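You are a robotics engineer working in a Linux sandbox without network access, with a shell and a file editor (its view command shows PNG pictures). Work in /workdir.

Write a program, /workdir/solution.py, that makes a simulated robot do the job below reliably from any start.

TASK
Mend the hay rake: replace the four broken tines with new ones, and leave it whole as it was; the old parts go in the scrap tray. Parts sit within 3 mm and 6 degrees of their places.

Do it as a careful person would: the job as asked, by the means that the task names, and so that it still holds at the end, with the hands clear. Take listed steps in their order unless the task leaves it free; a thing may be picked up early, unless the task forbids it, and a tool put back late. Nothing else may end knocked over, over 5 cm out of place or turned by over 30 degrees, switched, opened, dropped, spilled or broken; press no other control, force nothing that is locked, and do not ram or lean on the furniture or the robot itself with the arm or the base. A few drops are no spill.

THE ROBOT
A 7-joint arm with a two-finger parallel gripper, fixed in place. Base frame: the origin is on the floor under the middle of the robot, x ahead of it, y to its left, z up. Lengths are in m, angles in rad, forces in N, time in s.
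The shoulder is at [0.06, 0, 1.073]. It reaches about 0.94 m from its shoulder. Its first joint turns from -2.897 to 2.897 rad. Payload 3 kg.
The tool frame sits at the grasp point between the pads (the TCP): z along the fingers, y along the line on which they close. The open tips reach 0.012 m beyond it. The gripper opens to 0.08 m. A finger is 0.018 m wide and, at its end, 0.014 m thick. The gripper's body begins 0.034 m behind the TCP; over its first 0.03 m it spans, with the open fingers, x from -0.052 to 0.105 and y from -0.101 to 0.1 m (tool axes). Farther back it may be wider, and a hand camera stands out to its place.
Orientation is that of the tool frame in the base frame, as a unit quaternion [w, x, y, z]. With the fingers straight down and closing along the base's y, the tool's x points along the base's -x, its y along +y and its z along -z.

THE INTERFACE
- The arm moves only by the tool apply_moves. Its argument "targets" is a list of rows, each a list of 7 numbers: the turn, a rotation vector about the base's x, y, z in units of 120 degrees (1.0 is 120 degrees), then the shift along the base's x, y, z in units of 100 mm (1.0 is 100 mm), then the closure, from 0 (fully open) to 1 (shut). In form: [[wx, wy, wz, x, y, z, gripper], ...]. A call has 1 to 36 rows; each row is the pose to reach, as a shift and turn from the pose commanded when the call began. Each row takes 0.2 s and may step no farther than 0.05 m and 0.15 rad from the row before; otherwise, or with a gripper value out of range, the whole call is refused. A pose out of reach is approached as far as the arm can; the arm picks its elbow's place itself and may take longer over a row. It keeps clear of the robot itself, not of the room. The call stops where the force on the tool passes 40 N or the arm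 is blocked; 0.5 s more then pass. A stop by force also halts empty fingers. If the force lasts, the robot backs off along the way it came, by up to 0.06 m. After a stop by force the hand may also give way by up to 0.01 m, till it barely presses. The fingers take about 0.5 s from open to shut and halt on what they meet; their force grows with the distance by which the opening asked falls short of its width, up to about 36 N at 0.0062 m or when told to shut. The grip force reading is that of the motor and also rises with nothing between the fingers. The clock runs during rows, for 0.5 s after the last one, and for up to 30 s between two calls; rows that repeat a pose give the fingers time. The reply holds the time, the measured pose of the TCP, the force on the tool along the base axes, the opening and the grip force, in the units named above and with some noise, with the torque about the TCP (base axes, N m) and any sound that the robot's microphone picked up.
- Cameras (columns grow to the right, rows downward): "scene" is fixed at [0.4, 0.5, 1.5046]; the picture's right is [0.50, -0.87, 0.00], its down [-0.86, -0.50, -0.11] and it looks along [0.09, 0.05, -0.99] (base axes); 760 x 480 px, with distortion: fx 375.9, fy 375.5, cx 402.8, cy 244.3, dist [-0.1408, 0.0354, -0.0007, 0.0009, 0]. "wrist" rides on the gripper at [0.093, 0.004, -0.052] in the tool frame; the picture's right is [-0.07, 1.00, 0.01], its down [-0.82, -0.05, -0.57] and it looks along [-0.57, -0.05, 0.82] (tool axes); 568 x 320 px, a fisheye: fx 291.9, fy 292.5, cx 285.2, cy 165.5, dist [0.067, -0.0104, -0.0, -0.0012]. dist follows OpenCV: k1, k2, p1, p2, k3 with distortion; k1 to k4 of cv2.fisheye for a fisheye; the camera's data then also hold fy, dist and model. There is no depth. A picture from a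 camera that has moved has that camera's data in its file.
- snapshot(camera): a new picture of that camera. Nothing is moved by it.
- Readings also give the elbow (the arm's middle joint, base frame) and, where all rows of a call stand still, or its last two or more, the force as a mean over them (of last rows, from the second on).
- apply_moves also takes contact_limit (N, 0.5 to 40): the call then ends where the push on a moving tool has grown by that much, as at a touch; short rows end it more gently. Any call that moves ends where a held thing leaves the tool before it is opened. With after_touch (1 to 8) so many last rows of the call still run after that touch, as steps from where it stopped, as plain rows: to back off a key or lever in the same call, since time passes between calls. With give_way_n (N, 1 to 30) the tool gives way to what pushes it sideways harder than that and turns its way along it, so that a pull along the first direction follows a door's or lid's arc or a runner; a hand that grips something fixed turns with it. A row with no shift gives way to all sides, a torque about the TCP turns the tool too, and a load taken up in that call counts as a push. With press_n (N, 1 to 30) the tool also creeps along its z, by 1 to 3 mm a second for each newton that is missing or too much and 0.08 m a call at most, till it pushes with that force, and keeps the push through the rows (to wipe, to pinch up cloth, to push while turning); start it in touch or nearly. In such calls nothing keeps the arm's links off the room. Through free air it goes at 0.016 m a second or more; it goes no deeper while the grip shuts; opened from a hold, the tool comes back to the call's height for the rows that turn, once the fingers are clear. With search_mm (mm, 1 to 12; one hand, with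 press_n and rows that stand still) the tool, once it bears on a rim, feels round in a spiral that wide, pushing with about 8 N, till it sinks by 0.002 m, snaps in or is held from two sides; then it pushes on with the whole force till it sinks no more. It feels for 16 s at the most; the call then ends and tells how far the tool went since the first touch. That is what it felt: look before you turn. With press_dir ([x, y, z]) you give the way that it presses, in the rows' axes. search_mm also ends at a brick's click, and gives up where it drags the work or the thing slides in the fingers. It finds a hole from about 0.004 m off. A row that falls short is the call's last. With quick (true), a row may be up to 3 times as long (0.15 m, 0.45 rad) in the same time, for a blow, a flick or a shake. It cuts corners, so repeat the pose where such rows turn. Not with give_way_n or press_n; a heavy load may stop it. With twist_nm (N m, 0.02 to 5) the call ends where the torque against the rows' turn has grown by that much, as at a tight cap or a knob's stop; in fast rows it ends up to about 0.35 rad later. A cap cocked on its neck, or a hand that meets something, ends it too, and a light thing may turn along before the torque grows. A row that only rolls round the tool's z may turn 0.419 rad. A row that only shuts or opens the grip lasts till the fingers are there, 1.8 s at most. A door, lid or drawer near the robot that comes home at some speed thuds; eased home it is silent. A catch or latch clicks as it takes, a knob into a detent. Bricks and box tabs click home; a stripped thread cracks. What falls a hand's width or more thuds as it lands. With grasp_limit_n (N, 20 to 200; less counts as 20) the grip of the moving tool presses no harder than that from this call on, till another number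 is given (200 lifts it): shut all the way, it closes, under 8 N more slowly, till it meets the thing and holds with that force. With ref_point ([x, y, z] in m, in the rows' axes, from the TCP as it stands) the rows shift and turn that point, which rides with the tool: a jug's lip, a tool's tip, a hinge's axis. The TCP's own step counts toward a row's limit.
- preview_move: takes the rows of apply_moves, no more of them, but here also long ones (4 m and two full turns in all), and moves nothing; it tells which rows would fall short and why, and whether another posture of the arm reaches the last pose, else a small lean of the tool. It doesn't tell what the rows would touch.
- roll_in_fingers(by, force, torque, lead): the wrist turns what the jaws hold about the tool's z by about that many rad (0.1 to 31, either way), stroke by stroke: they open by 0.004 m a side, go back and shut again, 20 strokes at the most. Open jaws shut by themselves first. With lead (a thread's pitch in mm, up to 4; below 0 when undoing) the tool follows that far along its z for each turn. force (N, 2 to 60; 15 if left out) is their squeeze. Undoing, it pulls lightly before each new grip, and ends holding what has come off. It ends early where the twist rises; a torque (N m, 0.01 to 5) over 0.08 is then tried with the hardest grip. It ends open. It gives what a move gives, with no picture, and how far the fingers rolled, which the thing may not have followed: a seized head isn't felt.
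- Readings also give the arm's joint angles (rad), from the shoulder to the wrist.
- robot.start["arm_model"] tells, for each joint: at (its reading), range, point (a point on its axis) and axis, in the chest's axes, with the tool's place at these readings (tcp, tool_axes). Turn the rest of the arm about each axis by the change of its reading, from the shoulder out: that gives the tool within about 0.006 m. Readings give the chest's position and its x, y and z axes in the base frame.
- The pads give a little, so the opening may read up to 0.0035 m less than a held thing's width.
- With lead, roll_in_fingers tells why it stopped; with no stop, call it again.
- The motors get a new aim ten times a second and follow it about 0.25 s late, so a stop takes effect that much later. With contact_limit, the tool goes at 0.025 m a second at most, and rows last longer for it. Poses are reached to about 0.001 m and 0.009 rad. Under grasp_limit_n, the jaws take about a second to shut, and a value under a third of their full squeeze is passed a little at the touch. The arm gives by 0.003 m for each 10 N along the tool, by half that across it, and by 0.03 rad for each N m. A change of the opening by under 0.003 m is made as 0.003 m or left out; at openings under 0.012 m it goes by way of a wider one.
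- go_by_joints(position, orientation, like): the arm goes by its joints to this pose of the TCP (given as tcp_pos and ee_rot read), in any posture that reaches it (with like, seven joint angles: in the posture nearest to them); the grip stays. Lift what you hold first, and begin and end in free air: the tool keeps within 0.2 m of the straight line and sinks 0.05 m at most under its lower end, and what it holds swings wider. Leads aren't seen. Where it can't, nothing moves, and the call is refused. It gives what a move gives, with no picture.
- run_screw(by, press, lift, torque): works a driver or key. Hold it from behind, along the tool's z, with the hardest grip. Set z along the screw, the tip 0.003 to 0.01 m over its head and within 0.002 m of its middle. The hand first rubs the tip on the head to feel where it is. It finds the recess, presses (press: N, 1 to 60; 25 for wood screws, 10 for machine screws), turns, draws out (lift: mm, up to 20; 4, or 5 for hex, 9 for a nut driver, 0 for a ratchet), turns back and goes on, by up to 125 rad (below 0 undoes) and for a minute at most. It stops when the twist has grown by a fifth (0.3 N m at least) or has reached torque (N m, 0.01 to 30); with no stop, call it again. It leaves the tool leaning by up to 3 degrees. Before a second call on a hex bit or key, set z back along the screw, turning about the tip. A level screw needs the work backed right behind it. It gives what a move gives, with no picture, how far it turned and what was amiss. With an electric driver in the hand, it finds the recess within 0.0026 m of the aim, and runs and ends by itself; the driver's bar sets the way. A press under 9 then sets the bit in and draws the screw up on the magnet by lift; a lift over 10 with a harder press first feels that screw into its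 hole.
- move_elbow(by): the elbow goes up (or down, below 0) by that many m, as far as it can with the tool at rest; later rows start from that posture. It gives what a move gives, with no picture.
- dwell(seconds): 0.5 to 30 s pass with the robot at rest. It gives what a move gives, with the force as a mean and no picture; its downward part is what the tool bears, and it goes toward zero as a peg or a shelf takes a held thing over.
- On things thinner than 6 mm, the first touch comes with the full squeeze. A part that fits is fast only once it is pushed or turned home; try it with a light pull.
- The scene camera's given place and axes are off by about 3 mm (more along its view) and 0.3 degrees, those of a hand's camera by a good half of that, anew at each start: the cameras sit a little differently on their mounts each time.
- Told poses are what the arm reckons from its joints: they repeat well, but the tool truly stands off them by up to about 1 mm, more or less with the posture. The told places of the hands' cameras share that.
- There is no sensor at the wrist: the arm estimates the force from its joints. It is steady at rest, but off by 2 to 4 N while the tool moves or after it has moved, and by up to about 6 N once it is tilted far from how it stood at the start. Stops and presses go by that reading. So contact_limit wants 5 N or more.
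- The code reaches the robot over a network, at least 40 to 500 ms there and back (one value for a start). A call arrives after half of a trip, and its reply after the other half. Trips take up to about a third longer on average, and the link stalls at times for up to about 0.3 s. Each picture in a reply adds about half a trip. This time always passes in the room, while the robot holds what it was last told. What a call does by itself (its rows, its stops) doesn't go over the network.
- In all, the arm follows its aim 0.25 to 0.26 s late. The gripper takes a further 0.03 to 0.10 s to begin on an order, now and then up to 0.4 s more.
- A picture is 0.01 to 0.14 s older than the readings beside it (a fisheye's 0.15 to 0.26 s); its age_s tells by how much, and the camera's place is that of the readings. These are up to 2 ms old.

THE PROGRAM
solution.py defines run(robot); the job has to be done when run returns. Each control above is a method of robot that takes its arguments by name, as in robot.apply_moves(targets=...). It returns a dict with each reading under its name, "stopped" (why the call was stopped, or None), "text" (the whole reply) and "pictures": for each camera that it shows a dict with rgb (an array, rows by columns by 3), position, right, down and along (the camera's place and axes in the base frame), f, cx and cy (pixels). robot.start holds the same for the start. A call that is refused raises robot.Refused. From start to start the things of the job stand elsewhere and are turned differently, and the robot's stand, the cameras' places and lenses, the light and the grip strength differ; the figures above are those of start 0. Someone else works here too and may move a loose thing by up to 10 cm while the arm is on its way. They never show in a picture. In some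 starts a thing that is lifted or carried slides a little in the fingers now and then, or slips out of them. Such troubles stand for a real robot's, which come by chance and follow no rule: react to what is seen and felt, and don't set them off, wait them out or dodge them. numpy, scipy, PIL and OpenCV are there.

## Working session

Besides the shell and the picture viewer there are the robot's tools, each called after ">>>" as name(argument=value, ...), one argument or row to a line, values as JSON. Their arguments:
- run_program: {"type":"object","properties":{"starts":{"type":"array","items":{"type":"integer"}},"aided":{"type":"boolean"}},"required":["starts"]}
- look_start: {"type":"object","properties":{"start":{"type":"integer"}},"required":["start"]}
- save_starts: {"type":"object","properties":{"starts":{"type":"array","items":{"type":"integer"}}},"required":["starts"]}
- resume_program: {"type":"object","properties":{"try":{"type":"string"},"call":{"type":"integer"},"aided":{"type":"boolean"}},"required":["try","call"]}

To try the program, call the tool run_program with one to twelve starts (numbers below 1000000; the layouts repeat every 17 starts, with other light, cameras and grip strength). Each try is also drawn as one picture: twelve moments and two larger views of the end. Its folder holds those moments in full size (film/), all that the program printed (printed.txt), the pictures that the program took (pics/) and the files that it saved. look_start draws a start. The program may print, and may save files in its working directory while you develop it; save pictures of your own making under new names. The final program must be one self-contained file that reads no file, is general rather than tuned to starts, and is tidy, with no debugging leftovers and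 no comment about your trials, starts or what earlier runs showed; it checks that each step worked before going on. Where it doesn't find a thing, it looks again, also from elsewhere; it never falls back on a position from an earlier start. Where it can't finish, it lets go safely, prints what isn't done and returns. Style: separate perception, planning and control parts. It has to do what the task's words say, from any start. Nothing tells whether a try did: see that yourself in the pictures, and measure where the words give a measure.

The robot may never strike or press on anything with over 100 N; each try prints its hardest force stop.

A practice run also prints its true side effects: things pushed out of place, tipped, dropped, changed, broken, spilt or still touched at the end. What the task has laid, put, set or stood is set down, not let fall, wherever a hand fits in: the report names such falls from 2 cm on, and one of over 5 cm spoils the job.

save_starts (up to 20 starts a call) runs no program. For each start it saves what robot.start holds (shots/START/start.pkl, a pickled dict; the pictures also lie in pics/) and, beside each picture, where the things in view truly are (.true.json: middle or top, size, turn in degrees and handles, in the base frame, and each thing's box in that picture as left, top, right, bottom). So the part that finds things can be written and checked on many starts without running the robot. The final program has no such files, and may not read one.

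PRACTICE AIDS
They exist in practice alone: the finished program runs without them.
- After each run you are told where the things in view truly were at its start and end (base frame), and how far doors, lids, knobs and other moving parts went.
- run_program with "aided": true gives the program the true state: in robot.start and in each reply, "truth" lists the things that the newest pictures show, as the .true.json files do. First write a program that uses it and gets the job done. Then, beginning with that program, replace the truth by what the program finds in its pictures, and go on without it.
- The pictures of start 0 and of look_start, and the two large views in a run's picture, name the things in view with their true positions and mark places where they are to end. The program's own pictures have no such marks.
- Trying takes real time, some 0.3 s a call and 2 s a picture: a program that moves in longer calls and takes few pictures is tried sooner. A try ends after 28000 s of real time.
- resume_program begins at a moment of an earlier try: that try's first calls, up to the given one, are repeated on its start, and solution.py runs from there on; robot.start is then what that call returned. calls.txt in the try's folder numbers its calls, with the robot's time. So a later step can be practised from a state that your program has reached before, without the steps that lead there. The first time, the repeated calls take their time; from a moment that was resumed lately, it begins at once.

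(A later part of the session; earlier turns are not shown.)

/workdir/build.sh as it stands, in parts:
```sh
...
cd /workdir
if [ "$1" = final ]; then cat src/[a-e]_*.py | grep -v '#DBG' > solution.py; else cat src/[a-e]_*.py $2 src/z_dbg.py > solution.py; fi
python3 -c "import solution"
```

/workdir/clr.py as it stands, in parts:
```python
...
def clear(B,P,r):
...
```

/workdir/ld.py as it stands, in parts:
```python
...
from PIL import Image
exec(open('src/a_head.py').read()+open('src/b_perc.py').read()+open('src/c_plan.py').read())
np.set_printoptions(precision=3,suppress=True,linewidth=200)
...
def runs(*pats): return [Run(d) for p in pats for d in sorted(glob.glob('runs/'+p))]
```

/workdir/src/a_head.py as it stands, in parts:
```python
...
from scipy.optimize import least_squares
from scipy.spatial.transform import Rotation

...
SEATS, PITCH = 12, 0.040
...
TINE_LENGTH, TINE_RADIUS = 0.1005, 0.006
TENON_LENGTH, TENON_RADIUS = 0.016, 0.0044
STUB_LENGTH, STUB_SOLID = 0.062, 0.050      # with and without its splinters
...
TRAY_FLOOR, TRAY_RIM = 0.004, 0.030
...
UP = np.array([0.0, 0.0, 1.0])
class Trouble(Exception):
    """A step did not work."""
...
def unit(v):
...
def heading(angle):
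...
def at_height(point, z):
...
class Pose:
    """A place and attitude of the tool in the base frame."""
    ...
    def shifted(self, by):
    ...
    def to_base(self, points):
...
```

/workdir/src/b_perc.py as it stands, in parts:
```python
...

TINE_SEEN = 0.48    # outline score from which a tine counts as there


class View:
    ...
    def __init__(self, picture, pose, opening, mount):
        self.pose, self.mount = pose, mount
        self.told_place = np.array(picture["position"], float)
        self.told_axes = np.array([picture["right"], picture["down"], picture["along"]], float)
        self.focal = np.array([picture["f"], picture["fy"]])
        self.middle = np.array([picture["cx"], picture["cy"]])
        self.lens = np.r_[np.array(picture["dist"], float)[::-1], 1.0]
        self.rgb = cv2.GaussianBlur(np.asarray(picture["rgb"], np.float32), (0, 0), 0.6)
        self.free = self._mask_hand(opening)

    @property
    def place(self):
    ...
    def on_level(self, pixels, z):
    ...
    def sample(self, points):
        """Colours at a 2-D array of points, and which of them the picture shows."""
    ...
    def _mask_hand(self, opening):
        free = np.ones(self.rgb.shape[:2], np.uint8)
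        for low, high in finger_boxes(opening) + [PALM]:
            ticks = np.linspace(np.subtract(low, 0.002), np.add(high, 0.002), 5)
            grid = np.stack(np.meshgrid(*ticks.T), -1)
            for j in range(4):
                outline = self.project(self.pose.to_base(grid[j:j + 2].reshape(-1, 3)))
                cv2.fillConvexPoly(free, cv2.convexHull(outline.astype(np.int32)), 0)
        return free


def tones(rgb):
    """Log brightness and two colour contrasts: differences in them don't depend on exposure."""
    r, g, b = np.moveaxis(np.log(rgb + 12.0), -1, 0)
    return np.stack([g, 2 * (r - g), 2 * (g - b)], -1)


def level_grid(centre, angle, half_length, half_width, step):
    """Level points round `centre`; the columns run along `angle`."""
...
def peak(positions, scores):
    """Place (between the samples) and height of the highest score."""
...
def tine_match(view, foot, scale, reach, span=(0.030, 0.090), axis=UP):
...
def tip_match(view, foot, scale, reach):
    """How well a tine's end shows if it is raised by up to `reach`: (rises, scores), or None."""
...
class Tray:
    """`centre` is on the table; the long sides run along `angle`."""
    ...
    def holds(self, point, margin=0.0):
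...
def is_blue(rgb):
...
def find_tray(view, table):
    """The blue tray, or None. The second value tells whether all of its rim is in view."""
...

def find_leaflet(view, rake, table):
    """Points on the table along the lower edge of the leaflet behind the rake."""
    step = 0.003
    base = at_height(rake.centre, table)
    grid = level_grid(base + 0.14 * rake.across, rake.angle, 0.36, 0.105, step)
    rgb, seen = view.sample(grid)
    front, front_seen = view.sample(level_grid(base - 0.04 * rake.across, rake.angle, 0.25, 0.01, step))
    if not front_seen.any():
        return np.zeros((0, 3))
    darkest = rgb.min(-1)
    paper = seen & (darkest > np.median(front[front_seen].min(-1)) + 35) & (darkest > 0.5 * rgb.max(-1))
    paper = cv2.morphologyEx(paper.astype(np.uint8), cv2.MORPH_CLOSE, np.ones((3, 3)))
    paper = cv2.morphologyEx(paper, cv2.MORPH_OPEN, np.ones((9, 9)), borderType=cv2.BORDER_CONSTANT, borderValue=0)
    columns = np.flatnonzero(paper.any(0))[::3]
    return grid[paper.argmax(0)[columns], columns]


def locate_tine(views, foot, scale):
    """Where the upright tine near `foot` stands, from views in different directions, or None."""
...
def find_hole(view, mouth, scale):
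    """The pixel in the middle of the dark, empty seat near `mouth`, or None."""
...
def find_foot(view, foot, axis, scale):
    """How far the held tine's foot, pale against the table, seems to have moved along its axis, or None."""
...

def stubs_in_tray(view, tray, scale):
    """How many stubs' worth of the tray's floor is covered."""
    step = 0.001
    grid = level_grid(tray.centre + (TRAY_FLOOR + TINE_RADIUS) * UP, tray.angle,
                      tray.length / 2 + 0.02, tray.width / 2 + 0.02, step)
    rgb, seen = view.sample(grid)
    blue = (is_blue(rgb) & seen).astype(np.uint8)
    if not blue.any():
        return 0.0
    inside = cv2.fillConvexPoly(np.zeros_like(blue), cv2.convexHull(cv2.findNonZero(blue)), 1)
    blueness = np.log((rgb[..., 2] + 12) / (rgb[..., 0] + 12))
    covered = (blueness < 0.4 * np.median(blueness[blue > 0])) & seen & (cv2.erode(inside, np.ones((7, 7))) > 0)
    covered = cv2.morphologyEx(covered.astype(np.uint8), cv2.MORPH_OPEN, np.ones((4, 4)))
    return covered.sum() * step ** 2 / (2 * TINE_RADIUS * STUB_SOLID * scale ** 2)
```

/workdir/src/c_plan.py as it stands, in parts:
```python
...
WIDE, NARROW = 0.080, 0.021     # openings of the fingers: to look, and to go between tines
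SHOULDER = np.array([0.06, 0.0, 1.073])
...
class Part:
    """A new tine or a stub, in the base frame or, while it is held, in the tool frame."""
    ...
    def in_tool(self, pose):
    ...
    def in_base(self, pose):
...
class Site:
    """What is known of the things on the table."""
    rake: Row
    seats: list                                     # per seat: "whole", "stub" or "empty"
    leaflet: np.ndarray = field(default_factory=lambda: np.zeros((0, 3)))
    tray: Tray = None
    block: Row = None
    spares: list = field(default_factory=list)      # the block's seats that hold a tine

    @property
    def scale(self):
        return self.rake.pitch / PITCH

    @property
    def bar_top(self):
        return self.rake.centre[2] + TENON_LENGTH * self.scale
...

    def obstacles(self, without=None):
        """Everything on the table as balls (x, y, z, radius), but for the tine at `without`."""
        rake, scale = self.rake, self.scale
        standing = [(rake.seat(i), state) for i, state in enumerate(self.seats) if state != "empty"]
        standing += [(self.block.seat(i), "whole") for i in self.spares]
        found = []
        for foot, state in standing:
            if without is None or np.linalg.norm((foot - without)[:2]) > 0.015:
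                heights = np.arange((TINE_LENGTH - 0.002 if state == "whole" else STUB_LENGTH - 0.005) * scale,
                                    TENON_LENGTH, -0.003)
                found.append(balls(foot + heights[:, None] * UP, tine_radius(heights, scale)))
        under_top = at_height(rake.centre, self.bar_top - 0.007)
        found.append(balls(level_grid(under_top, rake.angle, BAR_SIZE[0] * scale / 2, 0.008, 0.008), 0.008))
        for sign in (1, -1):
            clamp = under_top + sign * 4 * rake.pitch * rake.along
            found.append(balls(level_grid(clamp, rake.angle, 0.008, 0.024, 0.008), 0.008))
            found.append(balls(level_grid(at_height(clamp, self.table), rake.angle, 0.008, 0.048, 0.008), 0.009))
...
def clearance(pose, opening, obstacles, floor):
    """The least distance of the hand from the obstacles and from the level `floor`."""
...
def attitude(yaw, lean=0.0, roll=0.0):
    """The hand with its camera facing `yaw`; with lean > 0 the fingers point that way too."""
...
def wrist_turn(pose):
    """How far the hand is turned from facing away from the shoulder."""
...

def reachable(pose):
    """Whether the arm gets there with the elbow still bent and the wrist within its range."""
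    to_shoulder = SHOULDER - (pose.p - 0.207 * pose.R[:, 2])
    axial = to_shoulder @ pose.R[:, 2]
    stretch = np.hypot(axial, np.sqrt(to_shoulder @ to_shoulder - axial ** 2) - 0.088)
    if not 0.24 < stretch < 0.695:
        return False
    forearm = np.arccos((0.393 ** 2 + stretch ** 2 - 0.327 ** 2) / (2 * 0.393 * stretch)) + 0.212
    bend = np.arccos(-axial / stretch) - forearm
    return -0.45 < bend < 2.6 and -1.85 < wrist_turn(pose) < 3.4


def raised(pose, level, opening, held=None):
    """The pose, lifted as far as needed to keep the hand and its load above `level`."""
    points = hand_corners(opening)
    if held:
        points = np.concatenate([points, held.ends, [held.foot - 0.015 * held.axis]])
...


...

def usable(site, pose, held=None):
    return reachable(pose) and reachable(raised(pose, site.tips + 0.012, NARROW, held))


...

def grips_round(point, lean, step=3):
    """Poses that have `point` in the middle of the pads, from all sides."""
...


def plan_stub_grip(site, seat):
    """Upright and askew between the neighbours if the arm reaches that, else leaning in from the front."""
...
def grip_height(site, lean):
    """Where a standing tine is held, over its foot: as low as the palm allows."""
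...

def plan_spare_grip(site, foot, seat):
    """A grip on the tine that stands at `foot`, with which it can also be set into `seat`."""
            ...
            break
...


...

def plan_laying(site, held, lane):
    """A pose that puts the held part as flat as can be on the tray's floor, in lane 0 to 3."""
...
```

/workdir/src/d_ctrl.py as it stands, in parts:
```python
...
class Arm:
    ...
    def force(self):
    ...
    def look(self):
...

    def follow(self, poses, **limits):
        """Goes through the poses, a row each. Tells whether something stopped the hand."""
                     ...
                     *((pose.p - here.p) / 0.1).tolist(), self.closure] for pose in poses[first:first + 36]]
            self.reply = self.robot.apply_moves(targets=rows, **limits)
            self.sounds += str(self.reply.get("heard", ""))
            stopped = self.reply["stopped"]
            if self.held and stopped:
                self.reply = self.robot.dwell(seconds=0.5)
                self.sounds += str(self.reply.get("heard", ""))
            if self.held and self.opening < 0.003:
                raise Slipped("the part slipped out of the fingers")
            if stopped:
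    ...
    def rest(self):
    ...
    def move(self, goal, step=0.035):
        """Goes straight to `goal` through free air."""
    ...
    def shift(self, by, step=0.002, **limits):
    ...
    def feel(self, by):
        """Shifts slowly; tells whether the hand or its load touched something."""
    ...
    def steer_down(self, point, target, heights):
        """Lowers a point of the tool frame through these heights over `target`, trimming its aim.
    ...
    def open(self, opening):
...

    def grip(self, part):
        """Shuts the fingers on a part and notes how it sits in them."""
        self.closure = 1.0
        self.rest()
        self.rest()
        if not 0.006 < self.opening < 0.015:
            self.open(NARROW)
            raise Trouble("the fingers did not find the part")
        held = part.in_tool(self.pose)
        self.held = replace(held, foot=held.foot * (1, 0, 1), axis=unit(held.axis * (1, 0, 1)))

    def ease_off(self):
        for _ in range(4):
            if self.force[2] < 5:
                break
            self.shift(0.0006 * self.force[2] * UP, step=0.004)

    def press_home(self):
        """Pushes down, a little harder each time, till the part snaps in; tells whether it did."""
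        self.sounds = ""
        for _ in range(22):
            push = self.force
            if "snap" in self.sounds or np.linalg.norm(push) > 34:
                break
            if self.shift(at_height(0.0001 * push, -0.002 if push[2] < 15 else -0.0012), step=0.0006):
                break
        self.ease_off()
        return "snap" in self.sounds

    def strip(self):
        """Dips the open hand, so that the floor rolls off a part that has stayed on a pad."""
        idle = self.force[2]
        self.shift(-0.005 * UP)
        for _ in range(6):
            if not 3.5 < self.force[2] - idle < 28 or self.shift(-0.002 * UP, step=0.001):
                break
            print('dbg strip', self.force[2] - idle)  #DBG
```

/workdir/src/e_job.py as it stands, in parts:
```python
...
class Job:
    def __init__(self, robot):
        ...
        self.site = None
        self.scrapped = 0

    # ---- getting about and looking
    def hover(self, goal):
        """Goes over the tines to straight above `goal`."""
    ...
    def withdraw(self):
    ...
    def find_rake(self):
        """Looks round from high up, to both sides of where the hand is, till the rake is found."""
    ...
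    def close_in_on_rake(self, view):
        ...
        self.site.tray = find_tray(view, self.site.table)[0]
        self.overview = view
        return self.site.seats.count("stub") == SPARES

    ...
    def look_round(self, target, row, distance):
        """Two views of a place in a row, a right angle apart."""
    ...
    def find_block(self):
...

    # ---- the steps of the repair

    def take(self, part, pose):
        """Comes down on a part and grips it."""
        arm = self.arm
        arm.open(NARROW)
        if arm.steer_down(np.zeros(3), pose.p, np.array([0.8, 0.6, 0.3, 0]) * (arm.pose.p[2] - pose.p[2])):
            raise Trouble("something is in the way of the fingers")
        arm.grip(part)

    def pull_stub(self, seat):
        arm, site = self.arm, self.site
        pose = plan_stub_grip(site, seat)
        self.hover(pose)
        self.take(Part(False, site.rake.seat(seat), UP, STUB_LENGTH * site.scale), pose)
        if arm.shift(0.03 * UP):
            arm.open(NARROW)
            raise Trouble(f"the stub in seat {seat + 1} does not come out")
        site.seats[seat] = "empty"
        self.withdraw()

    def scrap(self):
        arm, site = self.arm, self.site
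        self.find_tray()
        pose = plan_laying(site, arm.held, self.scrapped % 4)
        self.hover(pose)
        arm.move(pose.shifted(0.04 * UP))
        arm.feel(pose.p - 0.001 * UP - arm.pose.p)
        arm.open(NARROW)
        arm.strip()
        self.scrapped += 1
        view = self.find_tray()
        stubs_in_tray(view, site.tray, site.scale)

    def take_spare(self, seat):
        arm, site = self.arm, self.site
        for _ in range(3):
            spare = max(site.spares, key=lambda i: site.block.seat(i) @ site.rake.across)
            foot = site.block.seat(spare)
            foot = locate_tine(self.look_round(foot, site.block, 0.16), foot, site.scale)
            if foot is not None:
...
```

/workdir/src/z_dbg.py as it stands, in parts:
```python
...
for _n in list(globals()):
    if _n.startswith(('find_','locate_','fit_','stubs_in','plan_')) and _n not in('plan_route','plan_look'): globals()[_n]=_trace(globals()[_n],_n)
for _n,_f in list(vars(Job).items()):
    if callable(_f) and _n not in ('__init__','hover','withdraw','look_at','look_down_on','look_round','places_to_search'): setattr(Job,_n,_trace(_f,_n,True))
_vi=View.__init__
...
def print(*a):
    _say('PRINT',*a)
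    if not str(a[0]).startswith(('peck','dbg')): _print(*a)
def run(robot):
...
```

```bash
cd /workdir && cp -r src src_v1 && python3 - <<'E'
def sub(s,a,b,new):
    i=s.index(a);j=s.index(b,i) if b else len(s);return s[:i]+new+s[j:]
p='src/b_perc.py';s=open(p).read()
s=s.replace("""        self.free = self._mask_hand(opening)
""","""        self.free = self._mask_hand(opening)
        self.rgb *= self._white_balance(opening)
""")
s=s.replace("""        return free

""",'''        return free

    def _white_balance(self, opening):
        """Gains that take the colour cast out of the white fingers."""
        spots = [[(0.01, sign * (opening / 2 + y), z) for y in (0.011, 0.013, 0.015)]
                 for sign in (1, -1) for z in (-0.012, -0.015, -0.018)]
        white = np.median(self.sample(self.pose.to_base(np.array(spots)))[0], axis=(0, 1)) + 1
        return np.clip(white[1] / white, 0.7, 1.4)

''')
s=sub(s,"def stubs_in_tray",None,'''def tip_rise(views, foot, scale):
    """How far the tine's tip stands above where it belongs, or None."""
    tips = [tip for tip in (tip_match(view, foot, scale, 0.012) for view in views) if tip]
    return peak(tips[0][0], gaussian_filter1d(sum(scores ** 2 for _, scores in tips), 2))[0] if tips else None
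''')
s=s.replace("def find_leaflet",'''def tray_in_place(view, tray):
    """Whether the picture shows the tray where it was last seen."""
    grid = level_grid(tray.centre + TRAY_RIM * UP, tray.angle, tray.length / 2 + 0.1, tray.width / 2 + 0.1, 0.003)
    rgb, seen = view.sample(grid)
    blue, inside = is_blue(rgb) & seen, tray.holds(grid) & seen
    return (blue & inside).sum() > 0.5 * inside.sum() and (blue & ~tray.holds(grid, 0.018)).sum() < 0.04 * inside.sum()


def find_litter(view, tray):
    """The points, a millimetre apart, where something lies on the tray's floor."""
    grid = level_grid(tray.centre + (TRAY_FLOOR + TINE_RADIUS) * UP, tray.angle,
                      tray.length / 2 + 0.02, tray.width / 2 + 0.02, 0.001)
    rgb, seen = view.sample(grid)
    blue = (is_blue(rgb) & seen).astype(np.uint8)
    if not blue.any():
        return np.zeros((0, 3))
    inside = cv2.fillConvexPoly(np.zeros_like(blue), cv2.convexHull(cv2.findNonZero(blue)), 1)
    covered = (rgb[..., 2] < 1.12 * rgb[..., 0]) & seen & (cv2.erode(inside, np.ones((7, 7))) > 0)
    return grid[cv2.morphologyEx(covered.astype(np.uint8), cv2.MORPH_OPEN, np.ones((4, 4))) > 0]


def find_leaflet''')
open(p,'w').write(s)

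p='src/c_plan.py';s=open(p).read()
s=sub(s,"def reachable","def raised",'''def overreach(pose):
    """About how far (m) the pose lies beyond what the arm reaches with its elbow bent and its wrist in range."""
    to_shoulder = SHOULDER - (pose.p - 0.207 * pose.R[:, 2])
    axial = to_shoulder @ pose.R[:, 2]
    stretch = np.hypot(axial, np.sqrt(to_shoulder @ to_shoulder - axial ** 2) - 0.088)
    forearm = np.arccos(min((0.393 ** 2 + stretch ** 2 - 0.327 ** 2) / (2 * 0.393 * stretch), 1.0)) + 0.212
    bend, turn = np.arccos(-axial / stretch) - forearm, wrist_turn(pose)
    return max(0.0, stretch - 0.69, 0.25 - stretch, 0.1 * max(-0.4 - bend, bend - 2.55, -1.8 - turn, turn - 3.35))


def reachable(pose):
    return overreach(pose) < 0.005


''')
s=sub(s,"def usable","def grips_round",'''def strain(site, pose, held=None):
    """The most that the arm overreaches on its way down to the pose."""
    return max(overreach(pose), overreach(raised(pose, site.tips + 0.012, NARROW, held)))


def roomiest(site, poses, obstacles, enough, held=None):
    """Of these poses the one with the most room (up to `enough`) and the least contortion: (merit, pose)."""
    best = (-np.inf, None)
    for pose in poses:
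        excess = strain(site, pose, held)
        if excess < 0.012:
            room = min(clearance(pose, NARROW, obstacles, site.table), enough)
            merit = room - 0.6 * excess - 0.002 * (1 + pose.R[2, 2]) - 0.0003 * abs(wrist_turn(pose))
            if merit > best[0]:
                best = (merit, pose)
    return best


''')
s=sub(s,"def plan_spare_grip",None,'''def best_seating(site, foot, held):
    """The roomiest pose in which the held tine stands upright with its foot at `foot`: (merit, pose)."""
    lean = np.arctan2(-held.axis[0], -held.axis[2])
    turned = [attitude(yaw, lean) for yaw in np.radians(np.arange(0, 360, 2))]
    poses = [Pose(foot - R @ held.foot, R) for R in turned]
    return roomiest(site, poses, site.obstacles(without=foot), 0.008, held)


def plan_tine_grip(site, tine, seat):
    """A grip on the standing tine with which it can also be set into `seat`."""
    obstacles = site.obstacles(without=tine.foot)
    best = (-0.002, None)
    for lean in np.radians([0, 6, 12, 18, -12, -18, 24, -24]):
        merit, pose = roomiest(site, grips_round(tine.foot + grip_height(site, lean) * UP, lean), obstacles, 0.007)
        if merit > best[0]:
            merit = min(merit, best_seating(site, site.rake.seat(seat), tine.in_tool(pose))[0])
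        if merit > best[0]:
            best = (merit, pose)
        if best[0] > 0.0035:
            break
    if best[1] is None:
        raise Trouble(f"no grip on the new tine suits seat {seat + 1}")
    return best[1]


def plan_seating(site, foot, held):
    merit, pose = best_seating(site, foot, held)
    if merit < -0.005:
        raise Trouble("the hand has no room to set the tine")
    return pose


def plan_laying(site, held, area, floor, litter):
    """A pose that puts the held part as flat as can be on the level `floor` within `area`, clear of the litter."""
    spots = level_grid(at_height(area.centre, floor), area.angle,
                       area.length / 2 - 0.035, area.width / 2 - 0.025, 0.012).reshape(-1, 3)
    others = cKDTree(litter[:, :2])
    options = []
    for yaw in area.angle + np.radians(np.arange(0, 360, 15)):
        for lean in np.radians(np.arange(-60, 35, 5)):
            R = attitude(yaw, lean)
            low, high = sorted(held.ends @ R.T, key=lambda end: end[2])
            run = at_height(high - low, 0)
            if np.linalg.norm(run) < 0.2 * held.length:
                continue
            lying = spots[:, None] + np.linspace(-0.5, 0.5, 5)[:, None] * held.length * unit(run)
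            crowding = 0.025 - np.minimum(others.query(lying[..., :2], distance_upper_bound=0.025)[0].min(1), 0.025)
            costs = (max((high - low)[2] / 2, 0.016) + 0.002 * (1 + R[2, 2]) + 0.25 * crowding
                     + 0.02 * np.linalg.norm(spots - area.centre, axis=1)
                     + 0.0005 * abs(wrist_turn(Pose(area.centre, R))))
            options += [(costs[i], Pose(lying[i, 0] + TENON_RADIUS * UP - low, R))
                        for i in np.flatnonzero(area.holds(lying, -0.014).all(1))]
    obstacles = site.obstacles()
    obstacles = obstacles[np.linalg.norm((obstacles[:, :3] - area.centre)[:, :2], axis=1) < 0.4]
    for _, pose in sorted(options, key=lambda option: option[0]):
        if clearance(pose, NARROW, obstacles, floor + 0.008) > 0.006 and strain(site, pose, held) < 0.005:
            return pose
    raise Trouble("the hand has no room to lay the part down")
''')
s=s.replace('''# per seat: "whole", "stub" or "empty"''','''# per seat: "whole", "loose", "stub" or "empty"''')
s=s.replace('''    block: Row = None
''','''    litter: np.ndarray = field(default_factory=lambda: np.zeros((0, 3)))
    block: Row = None
''')
s=s.replace('''(TINE_LENGTH - 0.002 if state == "whole" else STUB_LENGTH - 0.005)''','''(STUB_LENGTH - 0.005 if state == "stub" else TINE_LENGTH - 0.002)''')
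s=s.replace('''    def obstacles(self''','''    def seats_with(self, state):
        return [i for i, found in enumerate(self.seats) if found == state]

    def standing(self, foot, whole):
        return Part(whole, foot, UP, (TINE_LENGTH if whole else STUB_LENGTH) * self.scale)

    def obstacles(self''')
open(p,'w').write(s)

p='src/a_head.py';s=open(p).read()
s=s.replace("from scipy.spatial.transform","from scipy.spatial import cKDTree\nfrom scipy.spatial.transform")
open(p,'w').write(s)

p='src/d_ctrl.py';s=open(p).read()
s=sub(s,"    def grip(",None,'''    def grip(self, part):
        """Shuts the fingers on a part and notes how it sits in them; tells whether it was there."""
        self.closure = 1.0
        self.rest()
        self.rest()
        if not 0.004 < self.opening < 0.016:
            self.open(NARROW)
            return False
        held = part.in_tool(self.pose)
        self.held = replace(held, foot=held.foot * (1, 0, 1), axis=unit(held.axis * (1, 0, 1)))
        return True

    def ease_off(self):
        for _ in range(4):
            if abs(self.force[2]) < 5:
                break
            self.shift(0.0006 * self.force[2] * UP, step=0.004)

    def press_home(self):
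        """Pushes down, a little harder each time, till the part snaps in; tells whether it did."""
        for _ in range(30):
            push = self.force
            if "snap" in self.sounds or np.linalg.norm(push) > 34:
                break
            if self.shift(at_height(0.0001 * push, -0.002 if push[2] < 15 else -0.0012), step=0.0006):
                break
        self.ease_off()
        return "snap" in self.sounds

    def holds_fast(self):
        """Tries the held part with a light pull."""
        fast = self.shift(0.008 * UP, step=0.0005, contact_limit=5)
        if not fast:
            self.feel(-0.009 * UP)
        return fast

    def wipe(self):
        """Dips the open hand; a part that has stayed on a pad then bears on the floor and is wiped off sideways."""
        idle = self.force[2]
        self.shift(-0.009 * UP)
        if self.force[2] - idle > 3.5:
            self.shift(-0.0006 * max(11 - (self.force[2] - idle), 0) * UP)
            for stroke in (0.011, -0.011):
                if self.force[2] - idle > 3.5:
                    sideways = at_height(stroke * self.pose.R[:, 1], 0)
                    self.shift(sideways)
                    self.shift(-sideways)
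                    print('dbg strip', self.force[2] - idle)  #DBG
            self.ease_off()
''')
open(p,'w').write(s)

p='src/e_job.py';s=open(p).read()
s=s.replace("        self.overview = view\n","")
s=s.replace("""        self.scrapped = 0
""","""        self.broken = []        # the seats that held a stub
        self.scrapped = 0       # stubs seen to have come into the tray
""")
s=sub(s,"    # ---- the steps of the repair",None,'''    # ---- the steps of the repair

    def take(self, part, pose):
        """Comes down on a part and grips it."""
        arm = self.arm
        arm.open(NARROW)
        if arm.steer_down(np.zeros(3), pose.p, np.array([0.8, 0.6, 0.3, 0]) * (arm.pose.p[2] - pose.p[2])):
            raise Trouble("something is in the way of the fingers")
        if not arm.grip(part):
            raise Trouble("the fingers did not find the part")

    def pull_stub(self, seat):
        arm, site = self.arm, self.site
        pose = plan_stub_grip(site, seat)
        self.hover(pose)
        self.take(site.standing(site.rake.seat(seat), whole=False), pose)
        arm.sounds = ""
        try:
            if arm.shift(0.03 * UP):
                arm.open(NARROW)
                raise Trouble(f"the stub in seat {seat + 1} does not come out")
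        finally:
            if arm.held or "pop" in arm.sounds:
                site.seats[seat] = "empty"
        self.withdraw()

    def lay(self, pose):
        """Lowers the held part to `pose` and lets go, till the shut fingers find nothing between them."""
        arm = self.arm
        for _ in range(4):
            held = arm.held
            arm.feel(pose.p - 0.001 * UP - arm.pose.p)
            arm.open(NARROW)
            arm.wipe()
            arm.move(pose.shifted(0.02 * UP), step=0.01)
            if not arm.grip(held.in_base(arm.pose)):
                return
            print('dbg still stuck')  #DBG
        raise Trouble("the part does not come off the fingers")

    def scrap(self):
        arm, site = self.arm, self.site
        for last_try in (False, False, True):
            self.find_tray()
            pose = plan_laying(site, arm.held, site.tray, site.table + TRAY_FLOOR, site.litter)
            self.hover(pose)
            arm.move(pose.shifted(0.04 * UP), step=0.02)
            if last_try or tray_in_place(arm.look(), site.tray):
                break
        self.lay(pose)
        if not self.one_more_in_tray():
            raise Trouble("the stub is not to be seen in the tray")

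    def one_more_in_tray(self):
        site = self.site
        before, view = len(site.litter), self.find_tray()
        site.litter = find_litter(view, site.tray)
        arrived = len(site.litter) - before > 0.25 * STUB_AREA
        self.scrapped += arrived
        return arrived

    def take_standing_tine(self, foot, row, seat):
        """Grips the tine that stands near `foot`; tells whether it was there."""
        site = self.site
        foot = locate_tine(self.look_round(foot, row, 0.16), foot, site.scale)
        if foot is None:
            return False
        tine = site.standing(foot, whole=True)
        pose = plan_tine_grip(site, tine, seat)
        self.hover(pose)
        match = tine_match(self.arm.look(), foot, site.scale, 0.003)
        print('dbg last look', match and match[2].max())  #DBG
        if match and match[2].max() < 0.7 * TINE_SEEN:
            return False
        self.take(tine, pose)
        return True

    def take_spare(self, seat):
        arm, site = self.arm, self.site
        for attempt in range(3):
            if attempt or not site.spares:
                self.find_block()
            spare = max(site.spares, key=lambda i: site.block.seat(i) @ site.rake.across)
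            if self.take_standing_tine(site.block.seat(spare), site.block, seat):
                site.spares.remove(spare)
                arm.shift(0.025 * UP, step=0.003)
                return self.withdraw()
        raise Trouble("the new tine is not where it seemed to be")

    def aim_at_seat(self, seat):
        """Brings the held tine over the seat and looks at both; returns the middle of the seat's mouth."""
        arm, site = self.arm, self.site
        mouth = site.mouth(seat)
        self.hover(plan_seating(site, site.rake.seat(seat), arm.held))
        arm.move(arm.pose.shifted(mouth + 0.055 * UP - arm.pose.to_base(arm.held.foot)), step=0.015)
        arm.rest()
        view, tine = arm.look(), arm.held.in_base(arm.pose)
        slid = find_foot(view, tine.foot, tine.axis, site.scale)
        if slid is not None and abs(slid) > 0.0025:
            arm.held = replace(arm.held, foot=arm.held.foot + slid * arm.held.axis)
        hole = find_hole(view, mouth, site.scale)
        return mouth if hole is None else (mouth + view.on_level(hole, mouth[2])) / 2

    def feel_into(self, mouth):
        """Pecks with the held tine on and round `mouth` till it sinks in."""
        arm = self.arm
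        for offset in peck_offsets():
            arm.steer_down(arm.held.foot, mouth + offset, [0.011, 0.008, 0.0055, 0.003])
            touched = arm.feel(-0.031 * UP)
            depth = mouth[2] - arm.pose.to_base(arm.held.foot)[2]
            print('peck', np.round(offset * 1000, 1), 'depth %.1f' % (depth * 1000), touched)  #DBG
            if "snap" in arm.sounds or (touched and depth > 0.009):
                return
            arm.shift((depth + 0.014) * UP, step=0.007)
        raise Trouble("the tine does not find its seat")

    def seat_tine(self, seat):
        mouth = self.aim_at_seat(seat)
        self.arm.sounds = ""
        self.feel_into(mouth)
        self.press_tine(seat)

    def press_tine(self, seat):
        """Presses the held tine, whose foot is in the seat, home and lets go of it."""
        arm, site = self.arm, self.site
        site.seats[seat] = "loose"
        try:
            if arm.press_home() or arm.holds_fast():
                site.seats[seat] = "whole"
        finally:
            arm.open(NARROW)
        self.withdraw()

    def press_again(self, seat):
        rake = self.site.rake
        if not self.take_standing_tine(rake.seat(seat), rake, seat):
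            return self.inspect(seat)
        self.arm.sounds = ""
        self.arm.feel(-0.018 * UP)
        self.press_tine(seat)

    def inspect(self, seat):
        """Looks at a mended seat and notes it if its tine is missing or stands proud."""
        site = self.site
        foot = site.rake.seat(seat)
        views = self.look_round(foot, site.rake, 0.2)
        if locate_tine(views, foot, site.scale) is None:
            if any(find_hole(view, site.mouth(seat), site.scale) is not None for view in views):
                site.seats[seat] = "empty"
        elif (tip_rise(views, foot, site.scale) or 0) > 0.003:
            site.seats[seat] = "loose"

    def next_step(self):
        """Does the next thing that the repair needs; tells whether there was any."""
        held, site = self.arm.held, self.site
        stubs, empty, loose = (site.seats_with(state) for state in ("stub", "empty", "loose"))
        if held and held.whole:
            self.seat_tine(empty[0])
        elif held:
            self.scrap()
        elif loose:
            self.press_again(loose[0])
        elif stubs and (not empty or stubs[0] <= empty[-1] + 1):
            self.pull_stub(stubs[0])
        elif empty:
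            self.take_spare(empty[0])
        else:
            for seat in self.broken:
                self.inspect(seat)
            return len(site.seats_with("whole")) < SEATS
        return True

    def mend(self):
        self.find_rake()
        self.broken = self.site.seats_with("stub")
        self.find_block()
        mishaps = 0
        for _ in range(60):
            try:
                if not self.next_step():
                    return
            except Trouble:
                mishaps += 1
                if mishaps > 10:
                    raise

    def leave(self):
        """Lays down what is still held and lifts the hand clear."""
        arm, site = self.arm, self.site
        if site is None:
            return
        if arm.held:
            strip = Tray(at_height(site.rake.centre - 0.08 * site.rake.across, site.table), site.rake.angle, 0.3, 0.07)
            pose = plan_laying(site, arm.held, strip, site.table, site.obstacles())
            self.hover(pose)
            self.lay(pose)
        self.withdraw()
        arm.shift(0.06 * UP, step=0.02)

    def undone(self):
        if not self.broken:
            return ["no tine has been replaced"]
        words = {"stub": "still holds its stub", "empty": "is empty", "loose": "has a tine that is not pressed home"}
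        faults = [f"seat {i + 1} {words[state]}" for i, state in enumerate(self.site.seats) if state in words]
        if self.scrapped < len(self.broken):
            faults.append(f"only {self.scrapped} old parts were seen in the tray")
        return faults


def run(robot):
    job = Job(robot)
    for stage in (job.mend, job.leave):
        try:
            stage()
        except Trouble as trouble:
            print(f"Stopped: {trouble}.")
    faults = job.undone()
    print(f"Not done: {'; '.join(faults)}." if faults else "The rake is whole and the old parts are in the tray.")
''')
open(p,'w').write(s)

p='src/d_ctrl.py';s=open(p).read()
s=s.replace("""            self.reply = self.robot.apply_moves(targets=rows, **limits)
            self.sounds += str(self.reply.get("heard", ""))
            stopped = self.reply["stopped"]
            if self.held and stopped:
                self.reply = self.robot.dwell(seconds=0.5)
                self.sounds += str(self.reply.get("heard", ""))
            if self.held and self.opening < 0.003:
                raise""","""            stopped = self._call(self.robot.apply_moves, targets=rows, **limits)["stopped"]
            if self.held and stopped:
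                self._call(self.robot.dwell, seconds=0.5)
            if self.held and self.opening < 0.003:
                self.held = None
                raise""")
s=s.replace("""    def follow(""","""    def _call(self, control, **arguments):
        try:
            self.reply = control(**arguments)
        except self.robot.Refused as refusal:
            raise Trouble(f"the robot refused a move ({refusal})") from refusal
        self.sounds += str(self.reply.get("heard", ""))
        return self.reply

    def follow(""")
open(p,'w').write(s)
p='src/c_plan.py';s=open(p).read()
s=s.replace("def plan_laying",'''def peck_offsets():
    """Where to try for a hole, from the aim outward in rings."""
    return [np.zeros(3)] + [0.0013 * ring * heading(i * np.pi / 3 / ring) for ring in (1, 2, 3) for i in range(6 * ring)]


def plan_laying''')
open(p,'w').write(s)
p='src/b_perc.py';s=open(p).read()
s=s.replace("counts as there\n","counts as there\nSTUB_AREA = 600     # square millimetres that a lying stub covers\n")
open(p,'w').write(s)
p='src/z_dbg.py';s=open(p).read()
s=s.replace("'stubs_in',","'tray_in','tip_rise',").replace("'places_to_search')","'places_to_search','next_step','undone')")
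s=s.replace("startswith(('peck','dbg'))","startswith(('peck','dbg','The rake is whole'))")
open(p,'w').write(s)
E
./build.sh; sed -i "s/^exec(.*/exec(open('src\/a_head.py').read()+open('src\/b_perc.py').read()+open('src\/c_plan.py').read())/" ld.py; cat > z.py <<'E'
from ld import *
import time
for r in runs('01[034]*'):
    o=[]
    for i in re.findall(r'= stubs_in_tray V(\d+)',r.T):
        v=r.v(i);t,_=find_tray(v,r.site.table);lit=find_litter(v,t);o.append(len(lit))
    r.site.tray=t;t0=time.time()
    p=plan_laying(r.site,Part(False,np.array([0,0,.046]),np.array([0,0,-1.]),.061),t,r.site.table+.004,lit if len(o)>1 else lit[:0])
    print(r.name,o,tray_in_place(v,t),'tilt %.0f %.1fs'%(np.degrees(np.arccos(-p.R[2,2])),time.time()-t0),end=' | ')
E
python3 z.py
```

```text
3 [626, 1206, 1453] True tilt 50 0.1s | 5 [625, 1248, 1877, 1928] True tilt 50 0.2s | 0 [700, 1412, 2160] True tilt 50 0.7s | 1 [666, 1359, 2038, 2956] True tilt 50 0.2s | 2 [701, 1415, 2106, 2898] True tilt 50 0.3s | 4 [700, 1499, 2157, 2959] True tilt 45 0.2s | 6 [710, 1448, 2207, 2925] True tilt 45 0.7s | 7 [696, 1324, 2125, 2893] True tilt 50 0.1s | 110 [571, 1215, 1850, 2462] True tilt 50 0.2s | 111 [700, 1442, 2178, 2832] True tilt 50 0.2s | 112 [0] True tilt 50 0.6s | 113 [628, 655] True tilt 50 0.2s | 114 [635, 1341, 2135, 2784] True tilt 50 0.8s | 115 [648] True tilt 50 0.5s | 116 [655, 1241, 1906, 2574] True tilt 50 0.1s | 117 [642, 1329, 2044, 2583] True tilt 50 0.5s | 118 [592, 1265, 1869, 2463] True tilt 50 0.3s | 
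```

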